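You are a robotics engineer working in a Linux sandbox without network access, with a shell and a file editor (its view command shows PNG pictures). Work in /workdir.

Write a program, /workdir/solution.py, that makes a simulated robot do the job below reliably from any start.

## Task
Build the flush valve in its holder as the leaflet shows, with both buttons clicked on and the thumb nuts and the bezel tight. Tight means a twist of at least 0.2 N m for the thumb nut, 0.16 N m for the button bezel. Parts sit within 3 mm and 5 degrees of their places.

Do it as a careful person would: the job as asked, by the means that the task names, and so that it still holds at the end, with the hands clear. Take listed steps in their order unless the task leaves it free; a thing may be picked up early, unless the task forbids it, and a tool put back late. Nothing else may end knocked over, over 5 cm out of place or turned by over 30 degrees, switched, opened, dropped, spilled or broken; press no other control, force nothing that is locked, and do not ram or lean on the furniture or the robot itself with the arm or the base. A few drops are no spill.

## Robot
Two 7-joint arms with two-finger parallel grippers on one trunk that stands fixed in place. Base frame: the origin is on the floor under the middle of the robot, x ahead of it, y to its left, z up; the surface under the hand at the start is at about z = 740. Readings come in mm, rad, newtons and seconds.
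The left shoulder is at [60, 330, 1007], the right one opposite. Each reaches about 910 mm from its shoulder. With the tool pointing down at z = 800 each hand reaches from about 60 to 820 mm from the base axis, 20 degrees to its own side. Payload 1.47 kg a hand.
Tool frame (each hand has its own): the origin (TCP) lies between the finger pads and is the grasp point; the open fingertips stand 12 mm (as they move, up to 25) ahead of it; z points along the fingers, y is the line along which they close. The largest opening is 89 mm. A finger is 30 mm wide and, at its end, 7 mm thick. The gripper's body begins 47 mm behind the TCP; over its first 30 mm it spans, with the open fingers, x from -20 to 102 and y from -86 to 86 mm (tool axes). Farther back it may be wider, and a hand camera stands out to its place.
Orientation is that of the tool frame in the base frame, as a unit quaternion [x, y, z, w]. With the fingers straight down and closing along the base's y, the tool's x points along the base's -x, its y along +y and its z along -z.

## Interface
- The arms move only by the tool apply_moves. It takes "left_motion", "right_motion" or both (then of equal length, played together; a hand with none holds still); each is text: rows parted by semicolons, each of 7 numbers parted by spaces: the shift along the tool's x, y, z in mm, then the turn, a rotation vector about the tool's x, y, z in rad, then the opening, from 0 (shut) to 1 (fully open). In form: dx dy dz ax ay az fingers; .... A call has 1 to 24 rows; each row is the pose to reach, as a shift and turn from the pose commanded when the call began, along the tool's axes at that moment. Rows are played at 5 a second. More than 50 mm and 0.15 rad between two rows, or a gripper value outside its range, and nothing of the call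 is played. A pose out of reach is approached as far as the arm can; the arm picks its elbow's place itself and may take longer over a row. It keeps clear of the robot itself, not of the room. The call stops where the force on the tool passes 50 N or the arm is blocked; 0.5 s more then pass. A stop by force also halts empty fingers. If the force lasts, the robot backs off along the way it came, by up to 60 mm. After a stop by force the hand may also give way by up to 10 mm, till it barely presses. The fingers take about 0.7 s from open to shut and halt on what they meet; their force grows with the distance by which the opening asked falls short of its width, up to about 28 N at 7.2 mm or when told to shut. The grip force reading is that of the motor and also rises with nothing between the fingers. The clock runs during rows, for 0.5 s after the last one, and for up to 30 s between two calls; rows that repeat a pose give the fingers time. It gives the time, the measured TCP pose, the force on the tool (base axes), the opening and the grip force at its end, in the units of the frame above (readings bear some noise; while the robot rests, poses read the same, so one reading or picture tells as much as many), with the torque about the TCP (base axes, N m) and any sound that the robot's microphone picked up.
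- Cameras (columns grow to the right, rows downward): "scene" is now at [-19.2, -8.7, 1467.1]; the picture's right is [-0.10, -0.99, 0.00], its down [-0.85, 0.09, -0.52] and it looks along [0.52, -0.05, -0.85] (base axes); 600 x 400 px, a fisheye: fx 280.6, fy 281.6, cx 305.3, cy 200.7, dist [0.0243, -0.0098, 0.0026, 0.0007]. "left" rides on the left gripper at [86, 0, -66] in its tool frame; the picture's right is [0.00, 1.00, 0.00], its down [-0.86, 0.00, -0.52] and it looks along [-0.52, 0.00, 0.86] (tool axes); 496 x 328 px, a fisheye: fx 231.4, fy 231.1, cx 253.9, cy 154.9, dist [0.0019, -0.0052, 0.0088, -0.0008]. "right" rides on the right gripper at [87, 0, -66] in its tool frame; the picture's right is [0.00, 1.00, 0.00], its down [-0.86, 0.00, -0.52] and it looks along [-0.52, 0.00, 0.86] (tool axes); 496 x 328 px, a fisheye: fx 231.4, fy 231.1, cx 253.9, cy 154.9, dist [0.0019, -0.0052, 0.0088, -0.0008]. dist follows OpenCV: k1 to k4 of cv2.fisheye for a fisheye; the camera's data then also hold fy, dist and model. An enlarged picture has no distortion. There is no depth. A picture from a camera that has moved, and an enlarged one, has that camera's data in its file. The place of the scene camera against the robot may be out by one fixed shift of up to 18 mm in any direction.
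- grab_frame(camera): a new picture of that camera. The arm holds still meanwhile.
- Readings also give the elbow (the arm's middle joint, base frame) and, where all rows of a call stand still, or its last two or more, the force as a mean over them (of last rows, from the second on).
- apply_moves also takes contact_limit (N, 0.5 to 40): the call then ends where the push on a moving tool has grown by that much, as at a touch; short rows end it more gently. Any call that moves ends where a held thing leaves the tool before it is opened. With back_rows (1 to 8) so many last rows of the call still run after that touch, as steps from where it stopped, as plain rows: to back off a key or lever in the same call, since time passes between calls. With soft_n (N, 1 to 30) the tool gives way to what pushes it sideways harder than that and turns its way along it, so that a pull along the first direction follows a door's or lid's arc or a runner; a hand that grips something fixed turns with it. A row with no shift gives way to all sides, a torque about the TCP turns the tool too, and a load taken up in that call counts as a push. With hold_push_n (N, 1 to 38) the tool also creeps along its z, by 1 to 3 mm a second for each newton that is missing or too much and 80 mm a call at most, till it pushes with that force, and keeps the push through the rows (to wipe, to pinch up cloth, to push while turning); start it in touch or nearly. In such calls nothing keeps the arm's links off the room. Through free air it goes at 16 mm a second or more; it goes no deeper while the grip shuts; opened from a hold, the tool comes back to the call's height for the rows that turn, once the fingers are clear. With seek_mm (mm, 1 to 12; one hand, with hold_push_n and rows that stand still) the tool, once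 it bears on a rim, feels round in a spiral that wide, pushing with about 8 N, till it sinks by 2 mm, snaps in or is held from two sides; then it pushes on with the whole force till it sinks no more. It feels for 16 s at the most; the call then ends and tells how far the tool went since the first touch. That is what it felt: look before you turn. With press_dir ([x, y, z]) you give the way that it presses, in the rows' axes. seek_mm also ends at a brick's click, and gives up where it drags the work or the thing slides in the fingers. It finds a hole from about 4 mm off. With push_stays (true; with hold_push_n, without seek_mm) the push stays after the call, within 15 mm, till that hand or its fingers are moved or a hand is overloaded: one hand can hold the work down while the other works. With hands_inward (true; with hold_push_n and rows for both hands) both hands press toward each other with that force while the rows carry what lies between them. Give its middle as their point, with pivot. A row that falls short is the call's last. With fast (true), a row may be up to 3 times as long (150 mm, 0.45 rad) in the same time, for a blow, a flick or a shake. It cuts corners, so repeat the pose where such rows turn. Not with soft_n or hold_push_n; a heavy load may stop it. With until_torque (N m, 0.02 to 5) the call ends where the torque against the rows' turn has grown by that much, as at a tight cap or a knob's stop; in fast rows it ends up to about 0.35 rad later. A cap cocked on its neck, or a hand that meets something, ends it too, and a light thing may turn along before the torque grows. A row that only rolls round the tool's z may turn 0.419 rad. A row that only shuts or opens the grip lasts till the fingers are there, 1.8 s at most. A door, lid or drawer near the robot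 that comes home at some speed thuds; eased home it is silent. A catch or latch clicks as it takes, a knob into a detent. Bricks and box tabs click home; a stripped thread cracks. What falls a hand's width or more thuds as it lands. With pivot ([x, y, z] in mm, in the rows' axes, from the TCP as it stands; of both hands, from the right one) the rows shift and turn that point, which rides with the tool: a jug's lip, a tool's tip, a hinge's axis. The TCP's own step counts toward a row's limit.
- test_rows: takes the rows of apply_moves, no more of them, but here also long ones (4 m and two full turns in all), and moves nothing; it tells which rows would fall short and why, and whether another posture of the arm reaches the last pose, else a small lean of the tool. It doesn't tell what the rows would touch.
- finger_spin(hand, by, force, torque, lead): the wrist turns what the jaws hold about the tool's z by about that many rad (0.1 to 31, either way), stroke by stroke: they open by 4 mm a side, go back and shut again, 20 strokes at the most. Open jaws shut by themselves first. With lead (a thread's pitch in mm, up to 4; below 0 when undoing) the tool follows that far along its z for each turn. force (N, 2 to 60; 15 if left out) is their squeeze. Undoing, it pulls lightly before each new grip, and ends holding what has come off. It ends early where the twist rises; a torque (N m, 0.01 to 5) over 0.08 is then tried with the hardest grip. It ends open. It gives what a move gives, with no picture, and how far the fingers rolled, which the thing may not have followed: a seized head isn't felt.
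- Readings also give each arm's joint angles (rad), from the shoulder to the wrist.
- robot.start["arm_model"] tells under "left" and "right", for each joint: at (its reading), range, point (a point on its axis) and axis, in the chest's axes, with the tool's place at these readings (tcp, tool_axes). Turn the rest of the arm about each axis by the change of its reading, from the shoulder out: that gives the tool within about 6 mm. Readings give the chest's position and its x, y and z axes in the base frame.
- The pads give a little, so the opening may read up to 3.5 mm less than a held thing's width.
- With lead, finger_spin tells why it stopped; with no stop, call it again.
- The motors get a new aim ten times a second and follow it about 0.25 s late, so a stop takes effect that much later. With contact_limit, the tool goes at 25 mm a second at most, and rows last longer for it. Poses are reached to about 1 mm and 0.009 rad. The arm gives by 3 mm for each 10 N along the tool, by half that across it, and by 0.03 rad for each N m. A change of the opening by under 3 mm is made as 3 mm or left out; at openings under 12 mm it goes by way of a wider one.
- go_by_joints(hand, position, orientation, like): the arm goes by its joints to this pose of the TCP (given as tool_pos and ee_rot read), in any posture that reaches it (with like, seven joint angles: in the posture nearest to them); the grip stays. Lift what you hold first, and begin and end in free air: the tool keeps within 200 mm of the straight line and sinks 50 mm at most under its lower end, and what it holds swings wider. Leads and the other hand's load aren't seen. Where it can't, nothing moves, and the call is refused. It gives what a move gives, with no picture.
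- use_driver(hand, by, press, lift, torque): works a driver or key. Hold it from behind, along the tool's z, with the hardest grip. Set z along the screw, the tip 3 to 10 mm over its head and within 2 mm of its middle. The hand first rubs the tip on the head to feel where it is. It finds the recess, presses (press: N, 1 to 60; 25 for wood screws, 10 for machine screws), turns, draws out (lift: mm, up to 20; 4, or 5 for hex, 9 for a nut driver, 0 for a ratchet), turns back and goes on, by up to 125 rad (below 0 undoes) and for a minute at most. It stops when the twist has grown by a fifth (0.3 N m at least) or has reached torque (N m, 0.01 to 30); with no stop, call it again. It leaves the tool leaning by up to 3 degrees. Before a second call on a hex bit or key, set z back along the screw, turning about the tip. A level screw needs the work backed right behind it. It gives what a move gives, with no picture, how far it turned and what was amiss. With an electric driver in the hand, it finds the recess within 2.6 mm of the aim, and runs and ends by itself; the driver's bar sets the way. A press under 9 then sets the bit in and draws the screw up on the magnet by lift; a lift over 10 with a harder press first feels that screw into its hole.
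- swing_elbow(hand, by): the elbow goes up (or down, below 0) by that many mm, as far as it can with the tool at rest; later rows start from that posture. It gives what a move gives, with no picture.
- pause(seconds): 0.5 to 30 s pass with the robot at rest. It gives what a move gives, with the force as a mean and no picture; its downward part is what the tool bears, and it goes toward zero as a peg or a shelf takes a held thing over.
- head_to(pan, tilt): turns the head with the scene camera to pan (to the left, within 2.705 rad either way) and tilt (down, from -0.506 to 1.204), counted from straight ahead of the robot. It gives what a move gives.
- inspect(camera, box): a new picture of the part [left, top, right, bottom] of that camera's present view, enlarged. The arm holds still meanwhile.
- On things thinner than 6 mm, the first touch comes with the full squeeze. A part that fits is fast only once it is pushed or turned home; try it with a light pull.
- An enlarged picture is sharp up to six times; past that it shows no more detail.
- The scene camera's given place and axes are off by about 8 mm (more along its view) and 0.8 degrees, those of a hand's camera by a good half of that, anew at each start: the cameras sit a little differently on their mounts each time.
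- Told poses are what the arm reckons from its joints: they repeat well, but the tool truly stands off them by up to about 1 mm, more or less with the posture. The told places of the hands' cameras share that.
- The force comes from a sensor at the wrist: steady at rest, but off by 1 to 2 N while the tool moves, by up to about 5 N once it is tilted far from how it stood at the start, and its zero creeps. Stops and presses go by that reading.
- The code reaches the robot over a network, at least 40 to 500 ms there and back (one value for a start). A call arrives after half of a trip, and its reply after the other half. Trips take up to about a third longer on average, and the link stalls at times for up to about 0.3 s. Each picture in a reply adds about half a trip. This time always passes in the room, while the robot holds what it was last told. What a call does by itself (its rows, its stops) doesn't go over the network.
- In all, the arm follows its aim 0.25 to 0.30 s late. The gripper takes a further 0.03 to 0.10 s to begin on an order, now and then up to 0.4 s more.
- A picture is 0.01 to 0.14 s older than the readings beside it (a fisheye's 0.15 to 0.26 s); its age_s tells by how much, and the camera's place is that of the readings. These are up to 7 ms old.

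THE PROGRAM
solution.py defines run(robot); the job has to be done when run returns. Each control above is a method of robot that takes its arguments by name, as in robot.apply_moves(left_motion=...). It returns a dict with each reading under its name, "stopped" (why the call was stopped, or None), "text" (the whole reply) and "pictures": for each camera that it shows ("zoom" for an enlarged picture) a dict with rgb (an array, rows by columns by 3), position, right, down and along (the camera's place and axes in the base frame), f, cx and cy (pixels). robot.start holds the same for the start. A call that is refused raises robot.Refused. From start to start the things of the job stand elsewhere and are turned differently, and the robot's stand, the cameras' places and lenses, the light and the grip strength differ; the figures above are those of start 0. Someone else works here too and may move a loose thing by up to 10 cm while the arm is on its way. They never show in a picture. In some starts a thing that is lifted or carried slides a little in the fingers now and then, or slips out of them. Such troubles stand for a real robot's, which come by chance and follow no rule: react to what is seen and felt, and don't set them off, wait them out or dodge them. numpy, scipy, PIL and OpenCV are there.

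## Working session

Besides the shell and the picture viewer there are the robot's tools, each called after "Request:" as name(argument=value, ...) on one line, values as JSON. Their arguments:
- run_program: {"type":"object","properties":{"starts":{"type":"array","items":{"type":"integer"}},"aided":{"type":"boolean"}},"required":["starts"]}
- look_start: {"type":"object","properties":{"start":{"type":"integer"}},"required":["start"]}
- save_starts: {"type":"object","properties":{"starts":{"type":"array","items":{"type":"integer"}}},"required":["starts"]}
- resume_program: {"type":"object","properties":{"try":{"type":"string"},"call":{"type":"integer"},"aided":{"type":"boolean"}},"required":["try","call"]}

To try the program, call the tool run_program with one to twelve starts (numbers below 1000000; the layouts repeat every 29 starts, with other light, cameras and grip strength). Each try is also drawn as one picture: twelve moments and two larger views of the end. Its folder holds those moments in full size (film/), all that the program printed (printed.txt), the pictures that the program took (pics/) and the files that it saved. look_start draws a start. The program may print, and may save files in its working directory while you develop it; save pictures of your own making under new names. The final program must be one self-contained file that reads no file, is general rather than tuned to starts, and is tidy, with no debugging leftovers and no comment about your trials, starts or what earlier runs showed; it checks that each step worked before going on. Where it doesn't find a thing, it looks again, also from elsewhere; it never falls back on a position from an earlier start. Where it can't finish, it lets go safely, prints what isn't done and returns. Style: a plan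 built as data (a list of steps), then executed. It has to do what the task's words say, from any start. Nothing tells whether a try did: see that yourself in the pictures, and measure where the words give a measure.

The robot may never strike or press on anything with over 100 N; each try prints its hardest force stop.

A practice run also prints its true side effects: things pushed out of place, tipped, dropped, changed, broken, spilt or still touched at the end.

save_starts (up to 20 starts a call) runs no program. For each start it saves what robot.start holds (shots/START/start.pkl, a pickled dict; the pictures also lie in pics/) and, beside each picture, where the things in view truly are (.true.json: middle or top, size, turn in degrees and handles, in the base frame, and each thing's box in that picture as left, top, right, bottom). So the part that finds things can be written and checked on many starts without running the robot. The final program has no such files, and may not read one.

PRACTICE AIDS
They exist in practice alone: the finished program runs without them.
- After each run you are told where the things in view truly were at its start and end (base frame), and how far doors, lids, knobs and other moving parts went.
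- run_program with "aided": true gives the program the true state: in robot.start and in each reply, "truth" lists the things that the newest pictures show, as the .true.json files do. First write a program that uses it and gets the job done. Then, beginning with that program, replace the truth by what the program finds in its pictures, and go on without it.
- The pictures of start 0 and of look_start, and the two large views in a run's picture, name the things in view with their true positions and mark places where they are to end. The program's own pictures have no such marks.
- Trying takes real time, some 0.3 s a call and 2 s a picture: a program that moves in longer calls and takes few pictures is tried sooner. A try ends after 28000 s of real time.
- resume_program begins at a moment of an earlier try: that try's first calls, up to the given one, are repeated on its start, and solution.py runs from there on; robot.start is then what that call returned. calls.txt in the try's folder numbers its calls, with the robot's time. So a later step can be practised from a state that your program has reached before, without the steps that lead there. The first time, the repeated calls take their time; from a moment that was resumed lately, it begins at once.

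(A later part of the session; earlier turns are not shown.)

```bash
cd /workdir; cat dev/src/50_arm* dev/src/60_table* dev/src/70_planner*
```

```text
# ---------------------------------------------------------------- the arms

WIDEST = 88.7
SPARE = 6.0
DOWN = turn(x=180)


def tool_pose(point, heading, tilt=0.0):
    """The hand's camera is on the side of the heading; with a tilt, the fingers point that way too."""
    return shift(*point) @ turn(z=heading) @ turn(y=-tilt) @ DOWN


def heading_of(pose):
    _, _, z, w = Rotation.from_matrix((pose @ DOWN)[:3, :3]).as_quat()
    return 2 * np.degrees(np.arctan2(z, w))


def tilt_of(pose):
    return np.degrees(np.arctan2(pose[2, 0], -pose[2, 2]))


class Link:
    """Calls the robot, and keeps its newest readings and what it has heard."""

    def __init__(self, robot):
        self.robot, self.readings, self.sounds = robot, robot.start, []

    def call(self, control, **arguments):
        try:
            reply = getattr(self.robot, control)(**arguments)
        except self.robot.Refused as refusal:
            raise Trouble(f'{control} was refused: {refusal}') from refusal
        if 'left_tool_pos' in reply:
            self.readings = reply
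        self.sounds += [line for line in reply['text'].splitlines() if line.startswith('heard')]
        return reply


class Arm:
    def __init__(self, link, side):
        self.link, self.side, self.sign = link, side, 1 if side == 'left' else -1
        self.shoulder = np.array([60.0, 330.0 * self.sign, 1007.0])
        self.lens = link.readings['pictures'][side]
        self.mount = inv(self.pose) @ camera_pose(self.lens)
        self.camera_error = np.eye(4)
        self.aim = self.pose  # the pose that the motors were told last
        self.asked = WIDEST
        self.load = None    # the part in the fingers, as a body in the tool's frame
        self.gripped = 0.0  # its width between them
        home = np.array([300.0, 400.0 * self.sign, 1100.0])
        self.home = tool_pose(home, self.bearing(home))

    @property
    def pose(self):
        pose = shift(*self.link.readings[self.side + '_tool_pos'])
        pose[:3, :3] = Rotation.from_quat(self.link.readings[self.side + '_ee_rot']).as_matrix()
        return pose

    @property
    def opening(self):
        return self.link.readings[self.side + '_grip_width']

    @property
    def held(self):
        return self.load.moved(self.pose @ self.load.pose)

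    def bearing(self, point):
        return np.degrees(np.arctan2(point[1] - self.shoulder[1], point[0] - self.shoulder[0]))

    def winding(self, pose):
        """How far the wrist is turned from its middle."""
        return wrap(heading_of(pose) - self.bearing(pose[:3, 3]))

    def spare(self, pose):
        """By how much the arm could be shorter and still reach the pose."""
        way = self.shoulder - (pose[:3, 3] - 246.8 * pose[:3, 2])
        along = way @ pose[:3, 2]
        return 648.8 - np.hypot(along, norm(way - along * pose[:3, 2]) - 76)

    def drawn_in(self, pose):
        """The pose, brought as much nearer to the shoulder as it takes to reach it."""
        inward = shift(*3 * unit(self.shoulder[:2] - pose[:2, 3]))
        for _ in range(60):
            if self.spare(pose) > SPARE:
                break
            pose = inward @ pose
        return pose

    def skin(self, pose, opening):
        """Points on the hand and on the underside of the forearm."""
        wrist = pose[:3, 3] - 246.8 * pose[:3, 2]
        along = unit(self.shoulder - wrist)
        beside = unit(np.cross(along, [0, 0, 1]))
        forearm = [wrist + np.arange(0, 320, 12)[:, None] * along + side * beside - [0, 0, under]
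                   for side, under in ((-45, 25), (-22, 45), (0, 50), (22, 45), (45, 25))]
        return np.vstack([carry(pose, hand_skin(round(opening))), *forearm])

    def way(self, goals, step=40.0, turn_step=7.0, start=None):
        """Poses at short steps from here through the goals; the wrist turns by way of its middle."""
        def spelled(pose, heading):
            return np.r_[pose[:3, 3], heading, untwist(turn(z=-heading) @ pose @ DOWN)[3:5]]

        start = self.pose if start is None else start
        joint = self.sign * np.degrees(self.link.readings[self.side + '_joint angles'][6])
        joint *= abs(wrap(heading_of(start) - heading_of(self.pose))) < 1
        last = spelled(start, self.bearing(start[:3, 3]) + joint + wrap(self.winding(start) - joint))
        poses = []
        for goal in goals:
            change = wrap(heading_of(goal) - last[3])
            heading = last[3] + change if abs(change) < 10 else self.bearing(goal[:3, 3]) + self.winding(goal)
            aim = spelled(goal, heading)
            count = int(max(norm(aim[:3] - last[:3]) / step, norm(aim[3:] - last[3:]) / turn_step)) + 1
            for x, y, z, heading, roll, pitch in np.linspace(last, aim, count + 1)[1:]:
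                poses.append(shift(x, y, z) @ turn(z=heading) @ turn(roll, pitch) @ DOWN)
            last = aim
        return poses

    def rows(self, poses):
        back, rows = inv(self.aim), []
        for pose in poses:
            step = untwist(back @ pose)
            rows.append(' '.join(f'{value:.4f}' for value in (*step[:3], *np.radians(step[3:]), self.asked / WIDEST)))
        return {self.side + '_motion': '; '.join(rows)}

    def fault(self, goals):
        """What the robot has against the way through the goals, if anything."""
        poses = self.way(goals, step=300, turn_step=45)
        verdict = self.link.call('test_rows', **self.rows(poses))['text'] if len(poses) <= 24 else 'would fall short'
        return verdict if 'fall short' in verdict else ''

    def play(self, poses, **options):
        """Goes through the poses; returns False if something stopped it."""
        for first in range(0, len(poses), 22):
            batch = poses[first:first + 22]
            reply = self.link.call('apply_moves', **self.rows(batch), **options)
            # The joints stick a little, so after a short free move the reading corrects the aim only in part.
            miss = untwist(inv(batch[-1]) @ self.pose)
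            short = norm(batch[-1][:3, 3] - self.aim[:3, 3]) < 45 and norm(miss) < 1.6
            self.aim = batch[-1] @ twist(0.35 * miss) if short else self.pose
            if self.load and self.opening < self.gripped - 4.5:
                name, self.load = self.load.shape.name, None
                raise Trouble(f'the {name} has slipped out of the fingers')
            if reply['stopped']:
                return False
        return True

    def go(self, *goals, step=40.0):
        for _ in range(2):
            if not self.play(self.way(goals, step)):
                raise Trouble(f'the {self.side} arm was stopped on its way')
            goals = goals[-1:]
            miss = untwist(inv(self.pose) @ goals[0])
            if norm(miss[:3]) < 6 and norm(miss[3:]) < 2.5:
                return
        raise Trouble(f'the {self.side} arm fell short of a pose')

    def feel(self, goal, force=6.0, step=2.5):
        """Goes slowly to the goal; returns False if it touched something first."""
        return self.play(self.way([goal], step), contact_limit=force)

    def press(self, force, rows=12, **options):
        self.play([self.aim] * rows, hold_push_n=force, **options)

    def shove(self, force):
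        """Pushes along the fingers until nothing gives any more."""
        for _ in range(5):
            before = self.pose[2, 3]
            self.press(force, soft_n=2)
            if before - self.pose[2, 3] < 0.7:
                break
        self.ease()

    def ease(self):
        """Takes the push off the tool, so that it doesn't spring on when the fingers open."""
        self.press(1, rows=16, soft_n=2)

    def jaws(self, opening):
        self.asked = float(np.clip(opening, 0, WIDEST))
        self.play([self.aim])

    def view(self, point, radius):
        """An enlarged picture of what lies about a point."""
        self.link.call('pause', seconds=0.5)
        seen = carry(inv(self.pose @ self.mount), point)
        focal, centre = self.lens['f'], np.array([self.lens['cx'], self.lens['cy']])
        pixel = centre + focal * np.arctan2(norm(seen[:2]), seen[2]) * unit(seen[:2])
        size, half = np.array(self.lens['rgb'].shape[1::-1]), focal * np.arctan(radius / norm(seen))
        first, last = np.clip(pixel - half, 0, size), np.clip(pixel + half, 0, size)
        if (last - first < 20).any():
            raise Trouble(f'the {self.side} camera does not see the place')
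        picture = self.link.call('inspect', camera=self.side, box=np.r_[first, last].tolist())['pictures']['zoom']
        return View(picture, self.camera_error, [Body(fingers(round(self.opening)), self.pose)])


# ---------------------------------------------------------------- what is on the table

class Table:
    """What is known of the things on the table, and of the room between them."""

    CELL = 10.0
    CENTRE, HALF_X, HALF_Y = (650, 0), 500, 750

    def __init__(self, needed):
        self.needed = needed  # how many things of each shape there are
        self.block = None
        self.built = {}       # for each step that is done, the part as it sits in the valve
        self.loose = []
        self.clutter = []     # the leaflet, the wall and whatever else stands behind the work
        self.cells = grid(self.CENTRE, self.HALF_X, self.HALF_Y, self.CELL)
        self.open = None      # the cells that are table top

    def mounted(self, shape):
        return next((step, body) for step, body in self.built.items() if body.shape is shape)

    @property
    def frame(self):
        return self.mounted(BASE)[1].pose

    def things(self, without=None):
        return [body for body in (self.block, *self.built.values(), *self.loose) if body is not without]

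    def obstacles(self, without=None):
        return self.things(without) + self.clutter

    def of(self, shape):
        return [body for body in self.loose if body.shape is shape]

    def missing(self, shape):
        return self.needed[shape] - sum(body.shape is shape for body in (*self.loose, *self.built.values()))

    def next_for(self, step):
        """The part to use for a step: near its place, and surely what it seems."""
        goal = self.frame @ step.place
        return min(self.of(step.shape), key=lambda body: apart(body.pose, goal) - 100 * body.rating, default=None)

    def swap(self, old, *new):
        self.loose = [body for body in self.loose if body is not old] + list(new)

    def chart(self, view, smallest):
        """Maps the table top. Whatever is not known, and larger than `smallest`, counts as a tall obstacle."""
        pixels = view.project(self.cells)
        plain = view.coloured('table') | (view.outreach(self.things()) < FAR)
        strange = ~(view.inside(pixels) & view.sample(plain, pixels))
        strange = np.uint8(strange).reshape(int(2 * self.HALF_Y / self.CELL) + 1, -1)
        strange = cv2.morphologyEx(strange, cv2.MORPH_CLOSE, np.ones((3, 3)))
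        self.open = cv2.morphologyEx(strange, cv2.MORPH_OPEN, np.ones((int(smallest / self.CELL) | 1,) * 2)) == 0
        cells = self.cells[~self.open.ravel() & (self.cells[:, 0] > self.block.origin[0] + 110)]
        self.clutter = []
        for y in range(-650, 650, 50):
            behind = cells[(cells[:, 1] >= y) & (cells[:, 1] <= y + 50), 0]
            if len(behind):
                screen = Prism(box(behind.min() - 5, behind.min() + 400, y, y + 50), 0, 270)
                self.clutter.append(Body(Shape('clutter', [screen]), shift(z=TABLE)))

    def on_top(self, places, border):
        """Those of the places that are on the table top and at least `border` inside its open part."""
        inside = cv2.distanceTransform(np.pad(np.uint8(self.open), 1), cv2.DIST_L2, 5)[1:-1, 1:-1] * self.CELL
        cell = np.rint((places[:, :2] - self.cells[0, :2]) / self.CELL).astype(int)
        column, row = np.clip(cell, 0, np.array(inside.shape[::-1]) - 1).T
        return places[inside[row, column] > border]

    def look_for(self, view, shape, count, others, fallen=False, least=0.42):
        found = []
        for rack in self.of(RACK) if shape is ROD else ():
            for end in ENDS:
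                slot = grid(carry(rack.pose, [0, SLOT_Y * end, 0]), 2, 2, 1) + [0, 0, 4]
                found += find(view, ROD, slot, others + found, attitudes=[(0, 0)], least=least - 0.1)
        places = self.on_top(grid(self.CENTRE, self.HALF_X, self.HALF_Y, 4 if shape is BRIDGE else 3), 15)
        if len(found) < count and (fallen or shape is not ROD):
            found += find(view, shape, places, others + found, count - len(found), least=least)
        if len(found) < count and fallen and not shape.period:
            found += find(view, shape, places, others + found, count - len(found), attitudes_of(shape, True), 0.6)
        return found

    def gather(self, view, fallen=False, least=0.42):
        """Adds the things that are missing and show in the view."""
        for family in FAMILIES:
            found = [body for shape in family if self.missing(shape) > 0
                     for body in self.look_for(view, shape, self.missing(shape) + len(family) // 3,
                                               self.things(), fallen, least)]
            for body in sorted(found, key=lambda body: -body.rating):
                if self.missing(body.shape) > 0 and not any(overlap(body, other) for other in self.loose):
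                    self.loose.append(body)

    def spot(self, view, body, within, least=0.45):
        """The thing as the view shows it near its known place, if it does."""
        places = grid(body.middle, within, within, max(1, within / 7))
        places[:, 2] = body.bounds[0][2]
        attitudes = [attitude(body.pose), *attitudes_of(body.shape, abs(attitude(body.pose)[1]) > 45)]
        found = find(view, body.shape, places, self.things(body), attitudes=attitudes, least=least)
        return found[0] if found else None

    def refresh(self, view, wanted=None):
        """Brings up to date the things in a view; gives the wanted one anew, or None if it isn't there."""
        result = None
        for body in [body for family in FAMILIES for shape in family for body in self.of(shape)]:
            if body is not wanted and not view.inside(view.project(body.corners)).all():
                continue
            near = self.spot(view, body, 14)
            found = [near] if near else self.look_for(view, body.shape, 1, self.things(body), least=0.68)[:1]
            if body is wanted:
                self.swap(body, *found)
                result = found[0] if found else None
            elif found and found[0].rating > 0.68:
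                self.swap(body, *found)
        self.gather(view, least=0.6)
        return result

    def free_spots(self, part, count=6):
        """Roomy places near the holder to put a part down on, the best first."""
        wish = np.array([self.block.origin[0] - 110, 0.4 * self.block.origin[1]])
        places = self.on_top(grid(wish, 250, 350, 25), 55)
        others = self.obstacles(part)
        costs = [0.12 * norm(place[:2] - wish) - clearance(place[None], others, 90) for place in places]
        spots = []
        for place in places[np.argsort(costs)]:
            if len(spots) < count and all(norm(place - spot) > 70 for spot in spots):
                spots.append(place)
        return spots


# ---------------------------------------------------------------- choosing grips and ways

GAP = 7.0  # between each open finger and the part


@dataclass
class Grip:
    arm: Arm
    tool: np.ndarray
    width: float
    opening: float = WIDEST
    cost: float = 0.0


@dataclass
class Move:
    """A grip on a part, the tool's pose at which it is let go, and the part's pose then."""
    grip: Grip
    release: np.ndarray
    goal: np.ndarray
    opening: float
    cost: float
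    final: bool


def handiest(grips, count=80):
    return sorted(grips, key=lambda grip: grip.cost)[:count]


class Planner:
    """Chooses, for the table as it is now, where the hands take a part and where they put it."""

    def __init__(self, arms, table, part, thorough=False):
        self.arms, self.table, self.part, self.thorough = arms, table, part, thorough
        self.obstacles = table.obstacles(part)
        self.known = {}

    def awkwardness(self, arm, tool, width):
        """A cost for gripping or letting go at a pose, and how wide to open there; None if it won't do."""
        key = (arm.side, round(width), *np.rint(tool[:3].ravel() * ((100, 100, 100, 5) * 3)).astype(int))
            self.known[key] = None
            tilt, winding = tilt_of(tool), abs(arm.winding(tool))
            spare = min(arm.spare(tool), arm.spare(raised(tool, 50)))
            if -35 < tilt < 65 and winding < (140 if abs(tilt) < 20 else 100) and SPARE < spare < 430:
                for opening, price in ((width + 2 * GAP, 0.0), (width + 7, 1.5)):
                    skin = np.vstack([arm.skin(tool, opening), carry(tool, fingers(round(width)).skin)])
                    room = clearance(skin, self.obstacles, 14)
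                    if room > 1.8 and skin[:, 2].min() > TABLE + 1:
                        cost = (abs(tilt) / 15 + (winding / 100) ** 2 + max(0, 25 - spare) / 10
                                + (14 - room) ** 2 / 40 + price)
                        self.known[key] = cost, opening
                        break

    def grips(self, part, low, steepest=60):
        hold, (yaw, resting) = part.shape.hold, attitude(part.pose)
        stands = abs(resting) < 45
        inset = (part.shape.height - low) / 2
        floor = TABLE + hold.floor * stands + 2
        tilts, slides = (0, 15, 30, 45, 60, -20), (0,)
        if self.thorough and part is self.part:
            tilts, slides = range(-30, 61, 5), (0, -8, 8)
        for turned in (0, 180, 90, 270) if hold.sided else range(0, 360, 15 if stands else 180):
            middle, width = carry(part.pose, [hold.x, hold.y, low + inset]), hold.width
            crosswise = hold.sided and turned % 180
            if crosswise:
                closing = turn(z=yaw)[:3, 0]
                extent = part.corners @ closing
                middle, width = middle + ((extent.max() + extent.min()) / 2 - middle @ closing) * closing, np.ptp(extent)
            for tilt, slide in product([tilt for tilt in tilts if abs(tilt) <= steepest], slides):
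                tool = tool_pose(middle, yaw + turned, tilt) @ shift(tilt / 15 + slide, 0, inset - tip_of(width))
                tool = raised(tool, max(0, floor - fingertips(tool, width)))
                if part.clearance(carry(tool, WRIST.skin[WRIST.skin[:, 2] > -90])) < 3:
                    continue
                for arm in self.arms:
                    rated = self.awkwardness(arm, tool, width)
                    if rated:
                        yield Grip(arm, tool, width, rated[1], rated[0] + 2 * bool(crosswise) + (tilt < 0) + bool(slide))

    def moves(self, part, grips, goal, final, upright=False):
        """The ways to bring a part to a pose with one of the grips, the handiest first."""
        stands = abs(attitude(goal)[1]) < 45
        yaws = range(0, 360, 15) if stands and not part.shape.period else (0,)
        goals, moves = [goal @ turn(z=yaw) for yaw in yaws], []
        for grip in grips:
            relative = inv(part.pose) @ grip.tool
            if abs((goal @ relative)[2, 1]) < 0.1 and not (upright and abs(tilt_of(goal @ relative)) > 5):
                for pose in goals:
                    rated = self.awkwardness(grip.arm, pose @ relative, grip.width)
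                    if rated:
                        swing = abs(grip.arm.winding(pose @ relative) - grip.arm.winding(grip.tool)) / 200
                        moves.append(Move(grip, pose @ relative, pose, rated[1], grip.cost + rated[0] + swing, final))
        return sorted(moves, key=lambda move: move.cost)

    @cached_property
    def spots(self):
        return self.table.free_spots(self.part)

    def stops(self, tilt, yaw):
        """Poses in which the part could be put down."""
        shape = self.part.shape
        tilt = shape.rest_near(tilt)
        for by in (0, 30, -30, 60, -60, 90, -90, 120, -120, 150, -150, 180) if shape.period or tilt else (0,):
            for spot in self.spots:
                stop = Body(shape, shift(*spot) @ shape.resting(yaw + by, tilt))
                if clearance(carry(stop.pose, shape.skin), self.obstacles) > 20:
                    yield stop

    def routes(self, part, step, stops):
        """The first moves of ways to fit the part that put it down so many times in between."""
        tilt = attitude(part.pose)[1]
        if stops == 0:
            if abs(tilt) < 45:
                grips = handiest(self.grips(part, step.low or part.shape.hold.low, 0 if step.square else 45))
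                goal = raised(self.table.frame @ step.place, step.drop)
                yield from self.moves(part, grips, goal, True, step.square)
            return
        grips = handiest(self.grips(part, part.shape.hold.low))
        for stop in self.stops(0 if stops == 1 else tilt, step.yaw if stops == 1 else 0) if grips else ():
            moves = self.moves(part, grips, raised(stop.pose, 1.0), False)
            if moves and next(self.routes(stop, step, stops - 1), None):
                yield from moves[:2]

    def options(self, step):
        """Moves towards fitting the part; a stop on the table is preferred to a very awkward direct move."""
        direct = list(self.routes(self.part, step, 0))
        yield from [move for move in direct if move.cost < 9][:40:4]
        yield from islice(self.routes(self.part, step, 1), 10)
        yield from [move for move in direct if move.cost >= 9][:20:4]
        yield from islice(self.routes(self.part, step, 2), 10)

    def shunts(self, grips=None):
        """Moves that only take the part to a roomy place."""
        grips = grips or handiest(self.grips(self.part, self.part.shape.hold.low))
        yaw, tilt = attitude(self.part.pose)
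        for stop in self.stops(tilt, yaw) if grips else ():
            yield from self.moves(self.part, grips, raised(stop.pose, 1.0), False)[:2]


def flight(arm, start, end, obstacles, opening, load=None):
    """Waypoints up, across and down, at the least height that keeps well clear of everything."""
    best, most = None, -np.inf
    lowest = max(start[2, 3], end[2, 3])
    for pull in (0, 120):
        for height in (lowest, *np.arange(lowest + 15, 1080, 15)):
            first, last = (arm.drawn_in(raised(pose, height - pose[2, 3])) for pose in (start, end))
            corners = [first, last]
            if pull:
                corners[1:1] = [shift(*pull * unit(arm.shoulder[:2] - pose[:2, 3])) @ pose for pose in corners]
            room = 22.0
            for pose in arm.way(corners[1:], 25, 12, start=first):
                points = arm.skin(pose, opening)
                if load:
                    points = np.vstack([points, carry(pose @ load.pose, load.shape.skin)])
                room = clearance(points, obstacles, room)
                if room < most:
                    break
            if room > most + 1:
                best, most = corners, room
            if most > 21:
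                return best
    if most < 3:
        raise Trouble(f'the {arm.side} arm has no clear way')
    return best


def outlooks(arm, point, height, obstacles, winding=0):
    """Poses at a height from which the hand's camera sees a point, the handiest first."""
    options = []
    for turned, tilt, back in product(range(-120, 121, 30), (0, 15, 30, 45), range(0, 201, 50)):
        place = np.r_[point[:2] + back * unit(arm.shoulder[:2] - point[:2]), height]
        pose = tool_pose(place, arm.bearing(place) + turned, tilt)
        seen = unit(carry(inv(pose @ arm.mount), point))
        if SPARE < arm.spare(pose) < 430 and abs(seen[0]) < 0.4 and -0.33 < seen[1] < 0.2:
            options.append((abs(turned - winding) / 30 + tilt / 25 + back / 100, pose))
    for _, pose in sorted(options, key=lambda option: option[0]):
        if clearance(arm.skin(pose, WIDEST), obstacles) > 22:
            yield pose
```

```bash
cd /workdir; cat dev/src/80_job*
```

```text
# ---------------------------------------------------------------- doing

SEATED = 3.5  # how far off its seat a part may seem to be


class Job:
    """The robot at its table: looking, taking hold and putting down."""

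    def __init__(self, robot, needed):
        self.link = Link(robot)
        self.arms = [Arm(self.link, side) for side in ('left', 'right')]
        self.table = Table(needed)
        self.head_error = np.eye(4)

    def make_way(self, arm):
        for other in self.arms:
            if other is not arm:
                self.park(other)

    def can_reach(self, arm, goals):
        fault = arm.fault(goals)
        if 'other arm' in fault:
            self.make_way(arm)
            fault = arm.fault(goals)
        return not fault

    def travel(self, arm, goal, opening=None):
        """Takes an arm to a pose by a clear way, once the other arm has made room."""
        if goal is not arm.home:
            self.make_way(arm)
        widest = arm.opening if opening is None else max(opening, arm.opening)
        obstacles = self.table.obstacles() if self.table.block else []
        corners = flight(arm, arm.pose, goal, obstacles, widest, arm.load)
        if norm(corners[0][:3, 3] - arm.pose[:3, 3]) > 3:
            arm.go(corners[0])
        arm.asked = arm.asked if opening is None else opening
        arm.go(*corners[1:], corners[-1], goal)

    def park(self, arm):
        if norm(arm.pose[:3, 3] - arm.home[:3, 3]) > 20:
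            self.travel(arm, arm.home)

    def overview(self):
        """A sharp picture of the whole table from the head."""
        for arm in self.arms:
            self.park(arm)
        self.link.call('head_to', pan=0.0, tilt=0.92)
        self.link.call('pause', seconds=0.5)
        tiles = [self.link.call('inspect', camera='scene', box=[u, v, u + 144, v + 116])['pictures']['zoom']
                 for u in (100, 233, 366) for v in (90, 195)]
        return View(mosaic(tiles), self.head_error)

    def look_at(self, point, radius, height=985.0, arms=None, winding=0):
        """A picture of a place from the handiest hand."""
        for arm in arms or sorted(self.arms, key=lambda arm: norm(arm.shoulder - point)):
            for pose in islice(outlooks(arm, point, height, self.table.obstacles(), winding), 6):
                if self.can_reach(arm, [pose]):
                    self.travel(arm, pose, WIDEST)
                    return arm.view(point, radius)
        raise Trouble('no hand can look at the place')

    def set_holder(self, pose):
        self.table.block = Body(BLOCK, pose)
        self.table.built[FOOTING] = Body(BASE, pose)

    def find_holder(self, overview):
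        """Finds the holder, and with it how the hands' cameras sit on their mounts."""
        found = find(overview, HOLDER, grid((580, 0), 330, 400, 5), least=0.2)
        if not found:
            raise Trouble('the holder is not to be seen')
        holder = found[0]
        self.set_holder(holder.pose)
        self.table.chart(overview, 95)
        for arm in sorted(self.arms, key=lambda arm: -norm(arm.shoulder - holder.origin)):
            views = [self.look_at(holder.origin + [0, 0, 50], 145, arms=[arm], winding=winding)
                     for winding in (-90, 0, 90)]
            for _ in range(2):
                error, holder = calibrate(views, holder, (30, 30, 0.5, 0.05, 0.05, 3), (5, 5, 6, 0.6, 0.6, 0.6))
                holder = holder.moved(max(
                    (holder.pose, holder.pose @ turn(z=180)),
                    key=lambda pose: sum(view.support(Body(SEAT, pose)) for view in views)))
            arm.camera_error = error
            self.set_holder(shift(*holder.origin[:2], TABLE) @ turn(z=attitude(holder.pose)[0]))
        self.head_error = calibrate([overview], holder, np.zeros(6), (12, 12, 15, 0.9, 0.9, 0.9))[0]

    def survey(self, overview, fallen=False):
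        self.table.chart(overview, 95)
        self.table.gather(overview)
        self.table.gather(overview, fallen)
        self.table.chart(overview, 50)

    def search(self, shape, near=None):
        """Looks for a missing part: about its last place, then from the head, then all over the table."""
        table = self.table
        places = [rack.origin for rack in table.of(RACK) if shape is ROD] + ([] if near is None else [near])
        tour = [table.block.origin + [x, y, 0] for x, y in
                ((130, 0), (130, 250), (130, -250), (-110, -250), (-110, 0), (-110, 250), (0, 450), (0, -450))]
        for place in (*places, None, *tour):
            if place is None:
                self.survey(self.overview(), fallen=True)
            else:
                try:
                    view = self.look_at(np.r_[place[:2], TABLE], 220, 1000.0)
                except Trouble:
                    continue
                table.refresh(view)
                table.gather(view, fallen=True, least=0.5)
            if not table.missing(shape):
                return
        if not table.of(shape):
            raise GiveUp(f'the {shape.name} is nowhere to be seen')

    def choose(self, part, step=None):
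        """The handiest move for a step, or else out of the way, that the robot itself finds no fault with."""
        for thorough in (False, True):
            planner = Planner(self.arms, self.table, part, thorough)
            for move in planner.options(step) if step else islice(planner.shunts(), 12):
                arm, pick, release = move.grip.arm, move.grip.tool, move.release
                over_pick, over_release = (arm.drawn_in(raised(pose, 120)) for pose in (pick, release))
                if self.can_reach(arm, [over_pick, pick, over_pick, over_release, release]):
                    return move
        return None

    def approach(self, part, step=None):
        """Brings a hand over a part; gives the part as seen from there, or None if it is somewhere else."""
        move = self.choose(part, step)
        if move:
            arm = move.grip.arm
            self.travel(arm, arm.drawn_in(raised(move.grip.tool, 120)), WIDEST)
        seen = self.table.refresh(arm.view(part.middle, 150) if move else self.look_at(part.middle, 150), part)
        return seen if seen and norm(seen.middle - part.middle) < 25 else None

    def fetch(self, step):
        """Takes up a part for a step; gives the move that was chosen for it."""
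        table, last_place = self.table, None
        for _ in range(6):
            if table.missing(step.shape):
                self.search(step.shape, last_place)
            part = table.next_for(step)
            last_place = part.middle
            part = self.approach(part, step)
            move = part and self.choose(part, step)
            if move:
                self.take(part, move)
                return move
            if part:
                beside = [other for other in table.loose if other.shape.hold and 0 < apart(other.pose, part.pose) < 150]
                if not any(map(self.shunt, sorted(beside, key=lambda other: apart(other.pose, part.pose)))):
                    raise Trouble(f'no hand has a way to take the {part.shape.name}')
        raise Trouble(f'the {step.shape.name} is not found where it seemed to be')

    def shunt(self, part):
        """Moves a part to a roomy place; False if no hand can."""
        if part not in self.table.loose or not self.choose(part):
            return False
        part = self.approach(part)
        move = part and self.choose(part)
        if move:
            self.take(part, move)
            self.put_down(move)
        return True

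    def take(self, part, move):
        """Closes in on a part, looking again on the way, grips it and lifts it."""
        table, grip, arm, width = self.table, move.grip, move.grip.arm, move.grip.width
        relative = inv(part.pose) @ grip.tool
        above = part.bounds[1][2] + 12 - fingertips(grip.tool, grip.opening)
        self.travel(arm, arm.drawn_in(raised(grip.tool, above + 35)), grip.opening)
        arm.go(raised(grip.tool, above))
        for height in (above, 0):
            if height == 0 and not arm.feel(part.pose @ relative, step=4):
                raise Trouble(f'the fingers touched something beside the {part.shape.name}')
            seen = table.spot(arm.view(part.middle, 1.2 * part.ball[1] + 15), part, 5, least=0.35)
            if seen is None or norm(untwist(inv(part.pose) @ seen.pose)[3:]) > 12:
                raise Trouble(f'the {part.shape.name} has moved')
            table.swap(part, seen)
            part = seen
            arm.go(raised(part.pose @ relative, height))
        arm.jaws(width - 8)
        if not -4 < arm.opening - width < 2.5:
            arm.jaws(grip.opening)
            raise Trouble(f'the fingers did not close on the {part.shape.name} as they should')
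        table.swap(part)
        arm.load, arm.gripped = part.moved(inv(arm.pose) @ part.pose), width
        arm.go(raised(arm.pose, 8), step=4)
        arm.go(raised(arm.pose, 40), step=20)

    def weigh_up(self, arm, view):
        """Measures how the part sits in the fingers."""
        held = follow(view, arm.held, arm.pose, ())
        if held.rating < 0.3:
            raise Trouble(f'the {held.shape.name} does not sit in the fingers as it should')
        arm.load = held.moved(inv(arm.pose) @ held.pose)
        return held

    @staticmethod
    def tool_for(arm, goal):
        """The tool's pose that puts the held part at a pose; a round part keeps its present turn."""
        if not arm.load.shape.period and abs(attitude(goal)[1]) < 45:
            goal = goal @ turn(z=wrap(heading_of(arm.held.pose @ DOWN) - heading_of(goal @ DOWN)))
        return goal @ inv(arm.load.pose)

    def let_go(self, arm, opening):
        part, arm.load = arm.held, None
        arm.jaws(opening)
        return part

    def put_down(self, move):
        """Puts the held part down on the table."""
        arm, goal = move.grip.arm, move.goal
        self.travel(arm, arm.drawn_in(raised(goal @ inv(arm.load.pose), 50)))
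        self.weigh_up(arm, arm.view(arm.held.middle, 1.2 * arm.held.ball[1] + 20))
        tool = self.tool_for(arm, goal)
        arm.go(raised(tool, 8))
        arm.feel(raised(tool, -1.0), force=4, step=1.5)
        part = self.let_go(arm, move.opening)
        self.table.loose.append(part.moved(shift(*part.middle[:2], TABLE) @ part.shape.resting(*attitude(goal))))
        arm.go(raised(arm.pose, 50), step=20)

    def recover(self):
        """After trouble: the hands rise, and a part still held goes back on the table."""
        for arm in self.arms:
            if norm(arm.pose[:3, 3] - arm.home[:3, 3]) > 20:
                if arm.load is None and arm.opening > arm.asked + 2:
                    arm.jaws(arm.opening + 2 * GAP)
                lowest = (arm.held.corners if arm.load else arm.skin(arm.pose, arm.opening))[:, 2].min()
                arm.go(arm.drawn_in(raised(arm.pose, np.clip(TABLE + 200 - lowest, 5, 130))), step=15)
            if arm.load:
                self.set_aside(arm)

    def set_aside(self, arm):
        for move in islice(Planner([arm], self.table, arm.held).shunts([Grip(arm, arm.pose, arm.gripped)]), 20):
            if self.can_reach(arm, [move.release]):
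                return self.put_down(move)
        raise GiveUp(f'there is no room to put the {arm.load.shape.name} down')

    def sight(self, view, shape, point, screens=()):
        """Measures a part of the valve anew, most closely about a point; gives the valve's frame as it implies it."""
        step, body = self.table.mounted(shape)
        others = [*self.table.things(body), *screens]
        slack = (1.2, 1.2, 0.6, 0.3, 0.3, 0.8 if shape.period or shape is BASE else 0)
        seen = fit(view, body, slack, others, shift(*point), REACHES[1:])
        if view.support(seen, others) > 0.3:
            change = seen.pose @ inv(body.pose)
            level = shift(*carry(change, point)[:2]) @ turn(z=attitude(change)[0]) @ shift(*-point[:2])
            self.table.built[step] = body = body.moved(level @ body.pose)
        return body.pose @ inv(step.place)

    def check_seat(self, step, seat, arm=None):
        """Gives how far a part stands above its seat, or None if it isn't there.

        The arm looks from where it is; if that doesn't show the part, a hand looks from elsewhere.
        """
        table, shape = self.table, step.shape
        expected = step.body(table.frame, seat)
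        others = table.things(table.built.get(step))
        yaw_slack = 3 if shape.period else 0
        for winding in (None, -60, 60)[arm is None:]:
            radius = expected.ball[1] + 40
            view = (arm.view(expected.middle, radius) if winding is None else
                    self.look_at(expected.middle, radius, expected.bounds[1][2] + 85, winding=winding))
            tried = []
            for height in (0, -4, -8, *range(4, int(min(step.entry - seat, 50)), 4)):
                start = expected.moved(raised(expected.pose, height))
                body = fit(view, start, (0.8, 0.8, 2, 0.5, 0.5, yaw_slack), others, reaches=REACHES[1:])
                tried.append((rate(view, body, others) - 0.06 * bool(height), body))
            rating, body = max(tried, key=lambda entry: entry[0])
            if rating > 0.65:
                excess = body.origin[2] - expected.origin[2]
                if abs(excess) < SEATED:
                    body = fit(view, expected, (0.8, 0.8, 0, 0, 0, yaw_slack), others, reaches=REACHES[1:])
                table.built[step] = body
                return excess
        table.built.pop(step, None)
        return None

    def hover(self, step, tool_height, opening, headings):
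        """Brings the handiest hand upright over a part of the valve; gives the arm and its working pose."""
        part = self.table.built[step]
        options = [(arm, tool_pose((*part.origin[:2], TABLE + tool_height), heading))
                   for arm in self.arms for heading in headings]
        options = [(abs(arm.winding(tool)) / 30 - min(arm.spare(tool), 40) / 4 + apart(arm.pose, tool) / 200, arm, tool)
                   for arm, tool in options if arm.spare(tool) > 2 and abs(arm.winding(tool)) < 140
                   and clearance(arm.skin(tool, opening), self.table.obstacles(part)) > -1]
        for _, arm, tool in sorted(options, key=lambda option: option[0])[:6]:
            over = raised(tool, TABLE + step.clear + tip_of(opening) - tool[2, 3])
            if self.can_reach(arm, [over, tool]):
                self.travel(arm, over, opening)
                if self.check_seat(step, step.seat, arm) is None:
                    raise Trouble(f'the {part.shape.name} is not where it was put')
                centring = shift(*(self.table.built[step].origin - part.origin)[:2])
                self.travel(arm, centring @ over, opening)
                return arm, centring @ tool
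        raise Trouble(f'no hand reaches the {part.shape.name} upright')

    @staticmethod
    def leave(arm, step):
        """Lifts the open fingers clear of a part of the valve."""
        arm.go(raised(arm.pose, TABLE + step.clear - fingertips(arm.pose, arm.opening)), step=15)

    def push_down(self, step, seat, force):
        """Pushes a part of the valve down with the fingertips; gives the arm, which ends just above it."""
        hold = step.shape.hold
        height = seat + step.shape.height + tip_of(hold.straddle)
        headings = attitude(self.table.frame)[0] + np.arange(0, 360, 180 if hold.sided else 30)
        arm, tool = self.hover(step, height, hold.straddle or 40, headings)
        arm.jaws(hold.straddle)
        arm.feel(raised(tool, -3), force=3)
        arm.shove(force)
        self.leave(arm, step)
        arm.jaws(hold.straddle or 40)
        return arm
```

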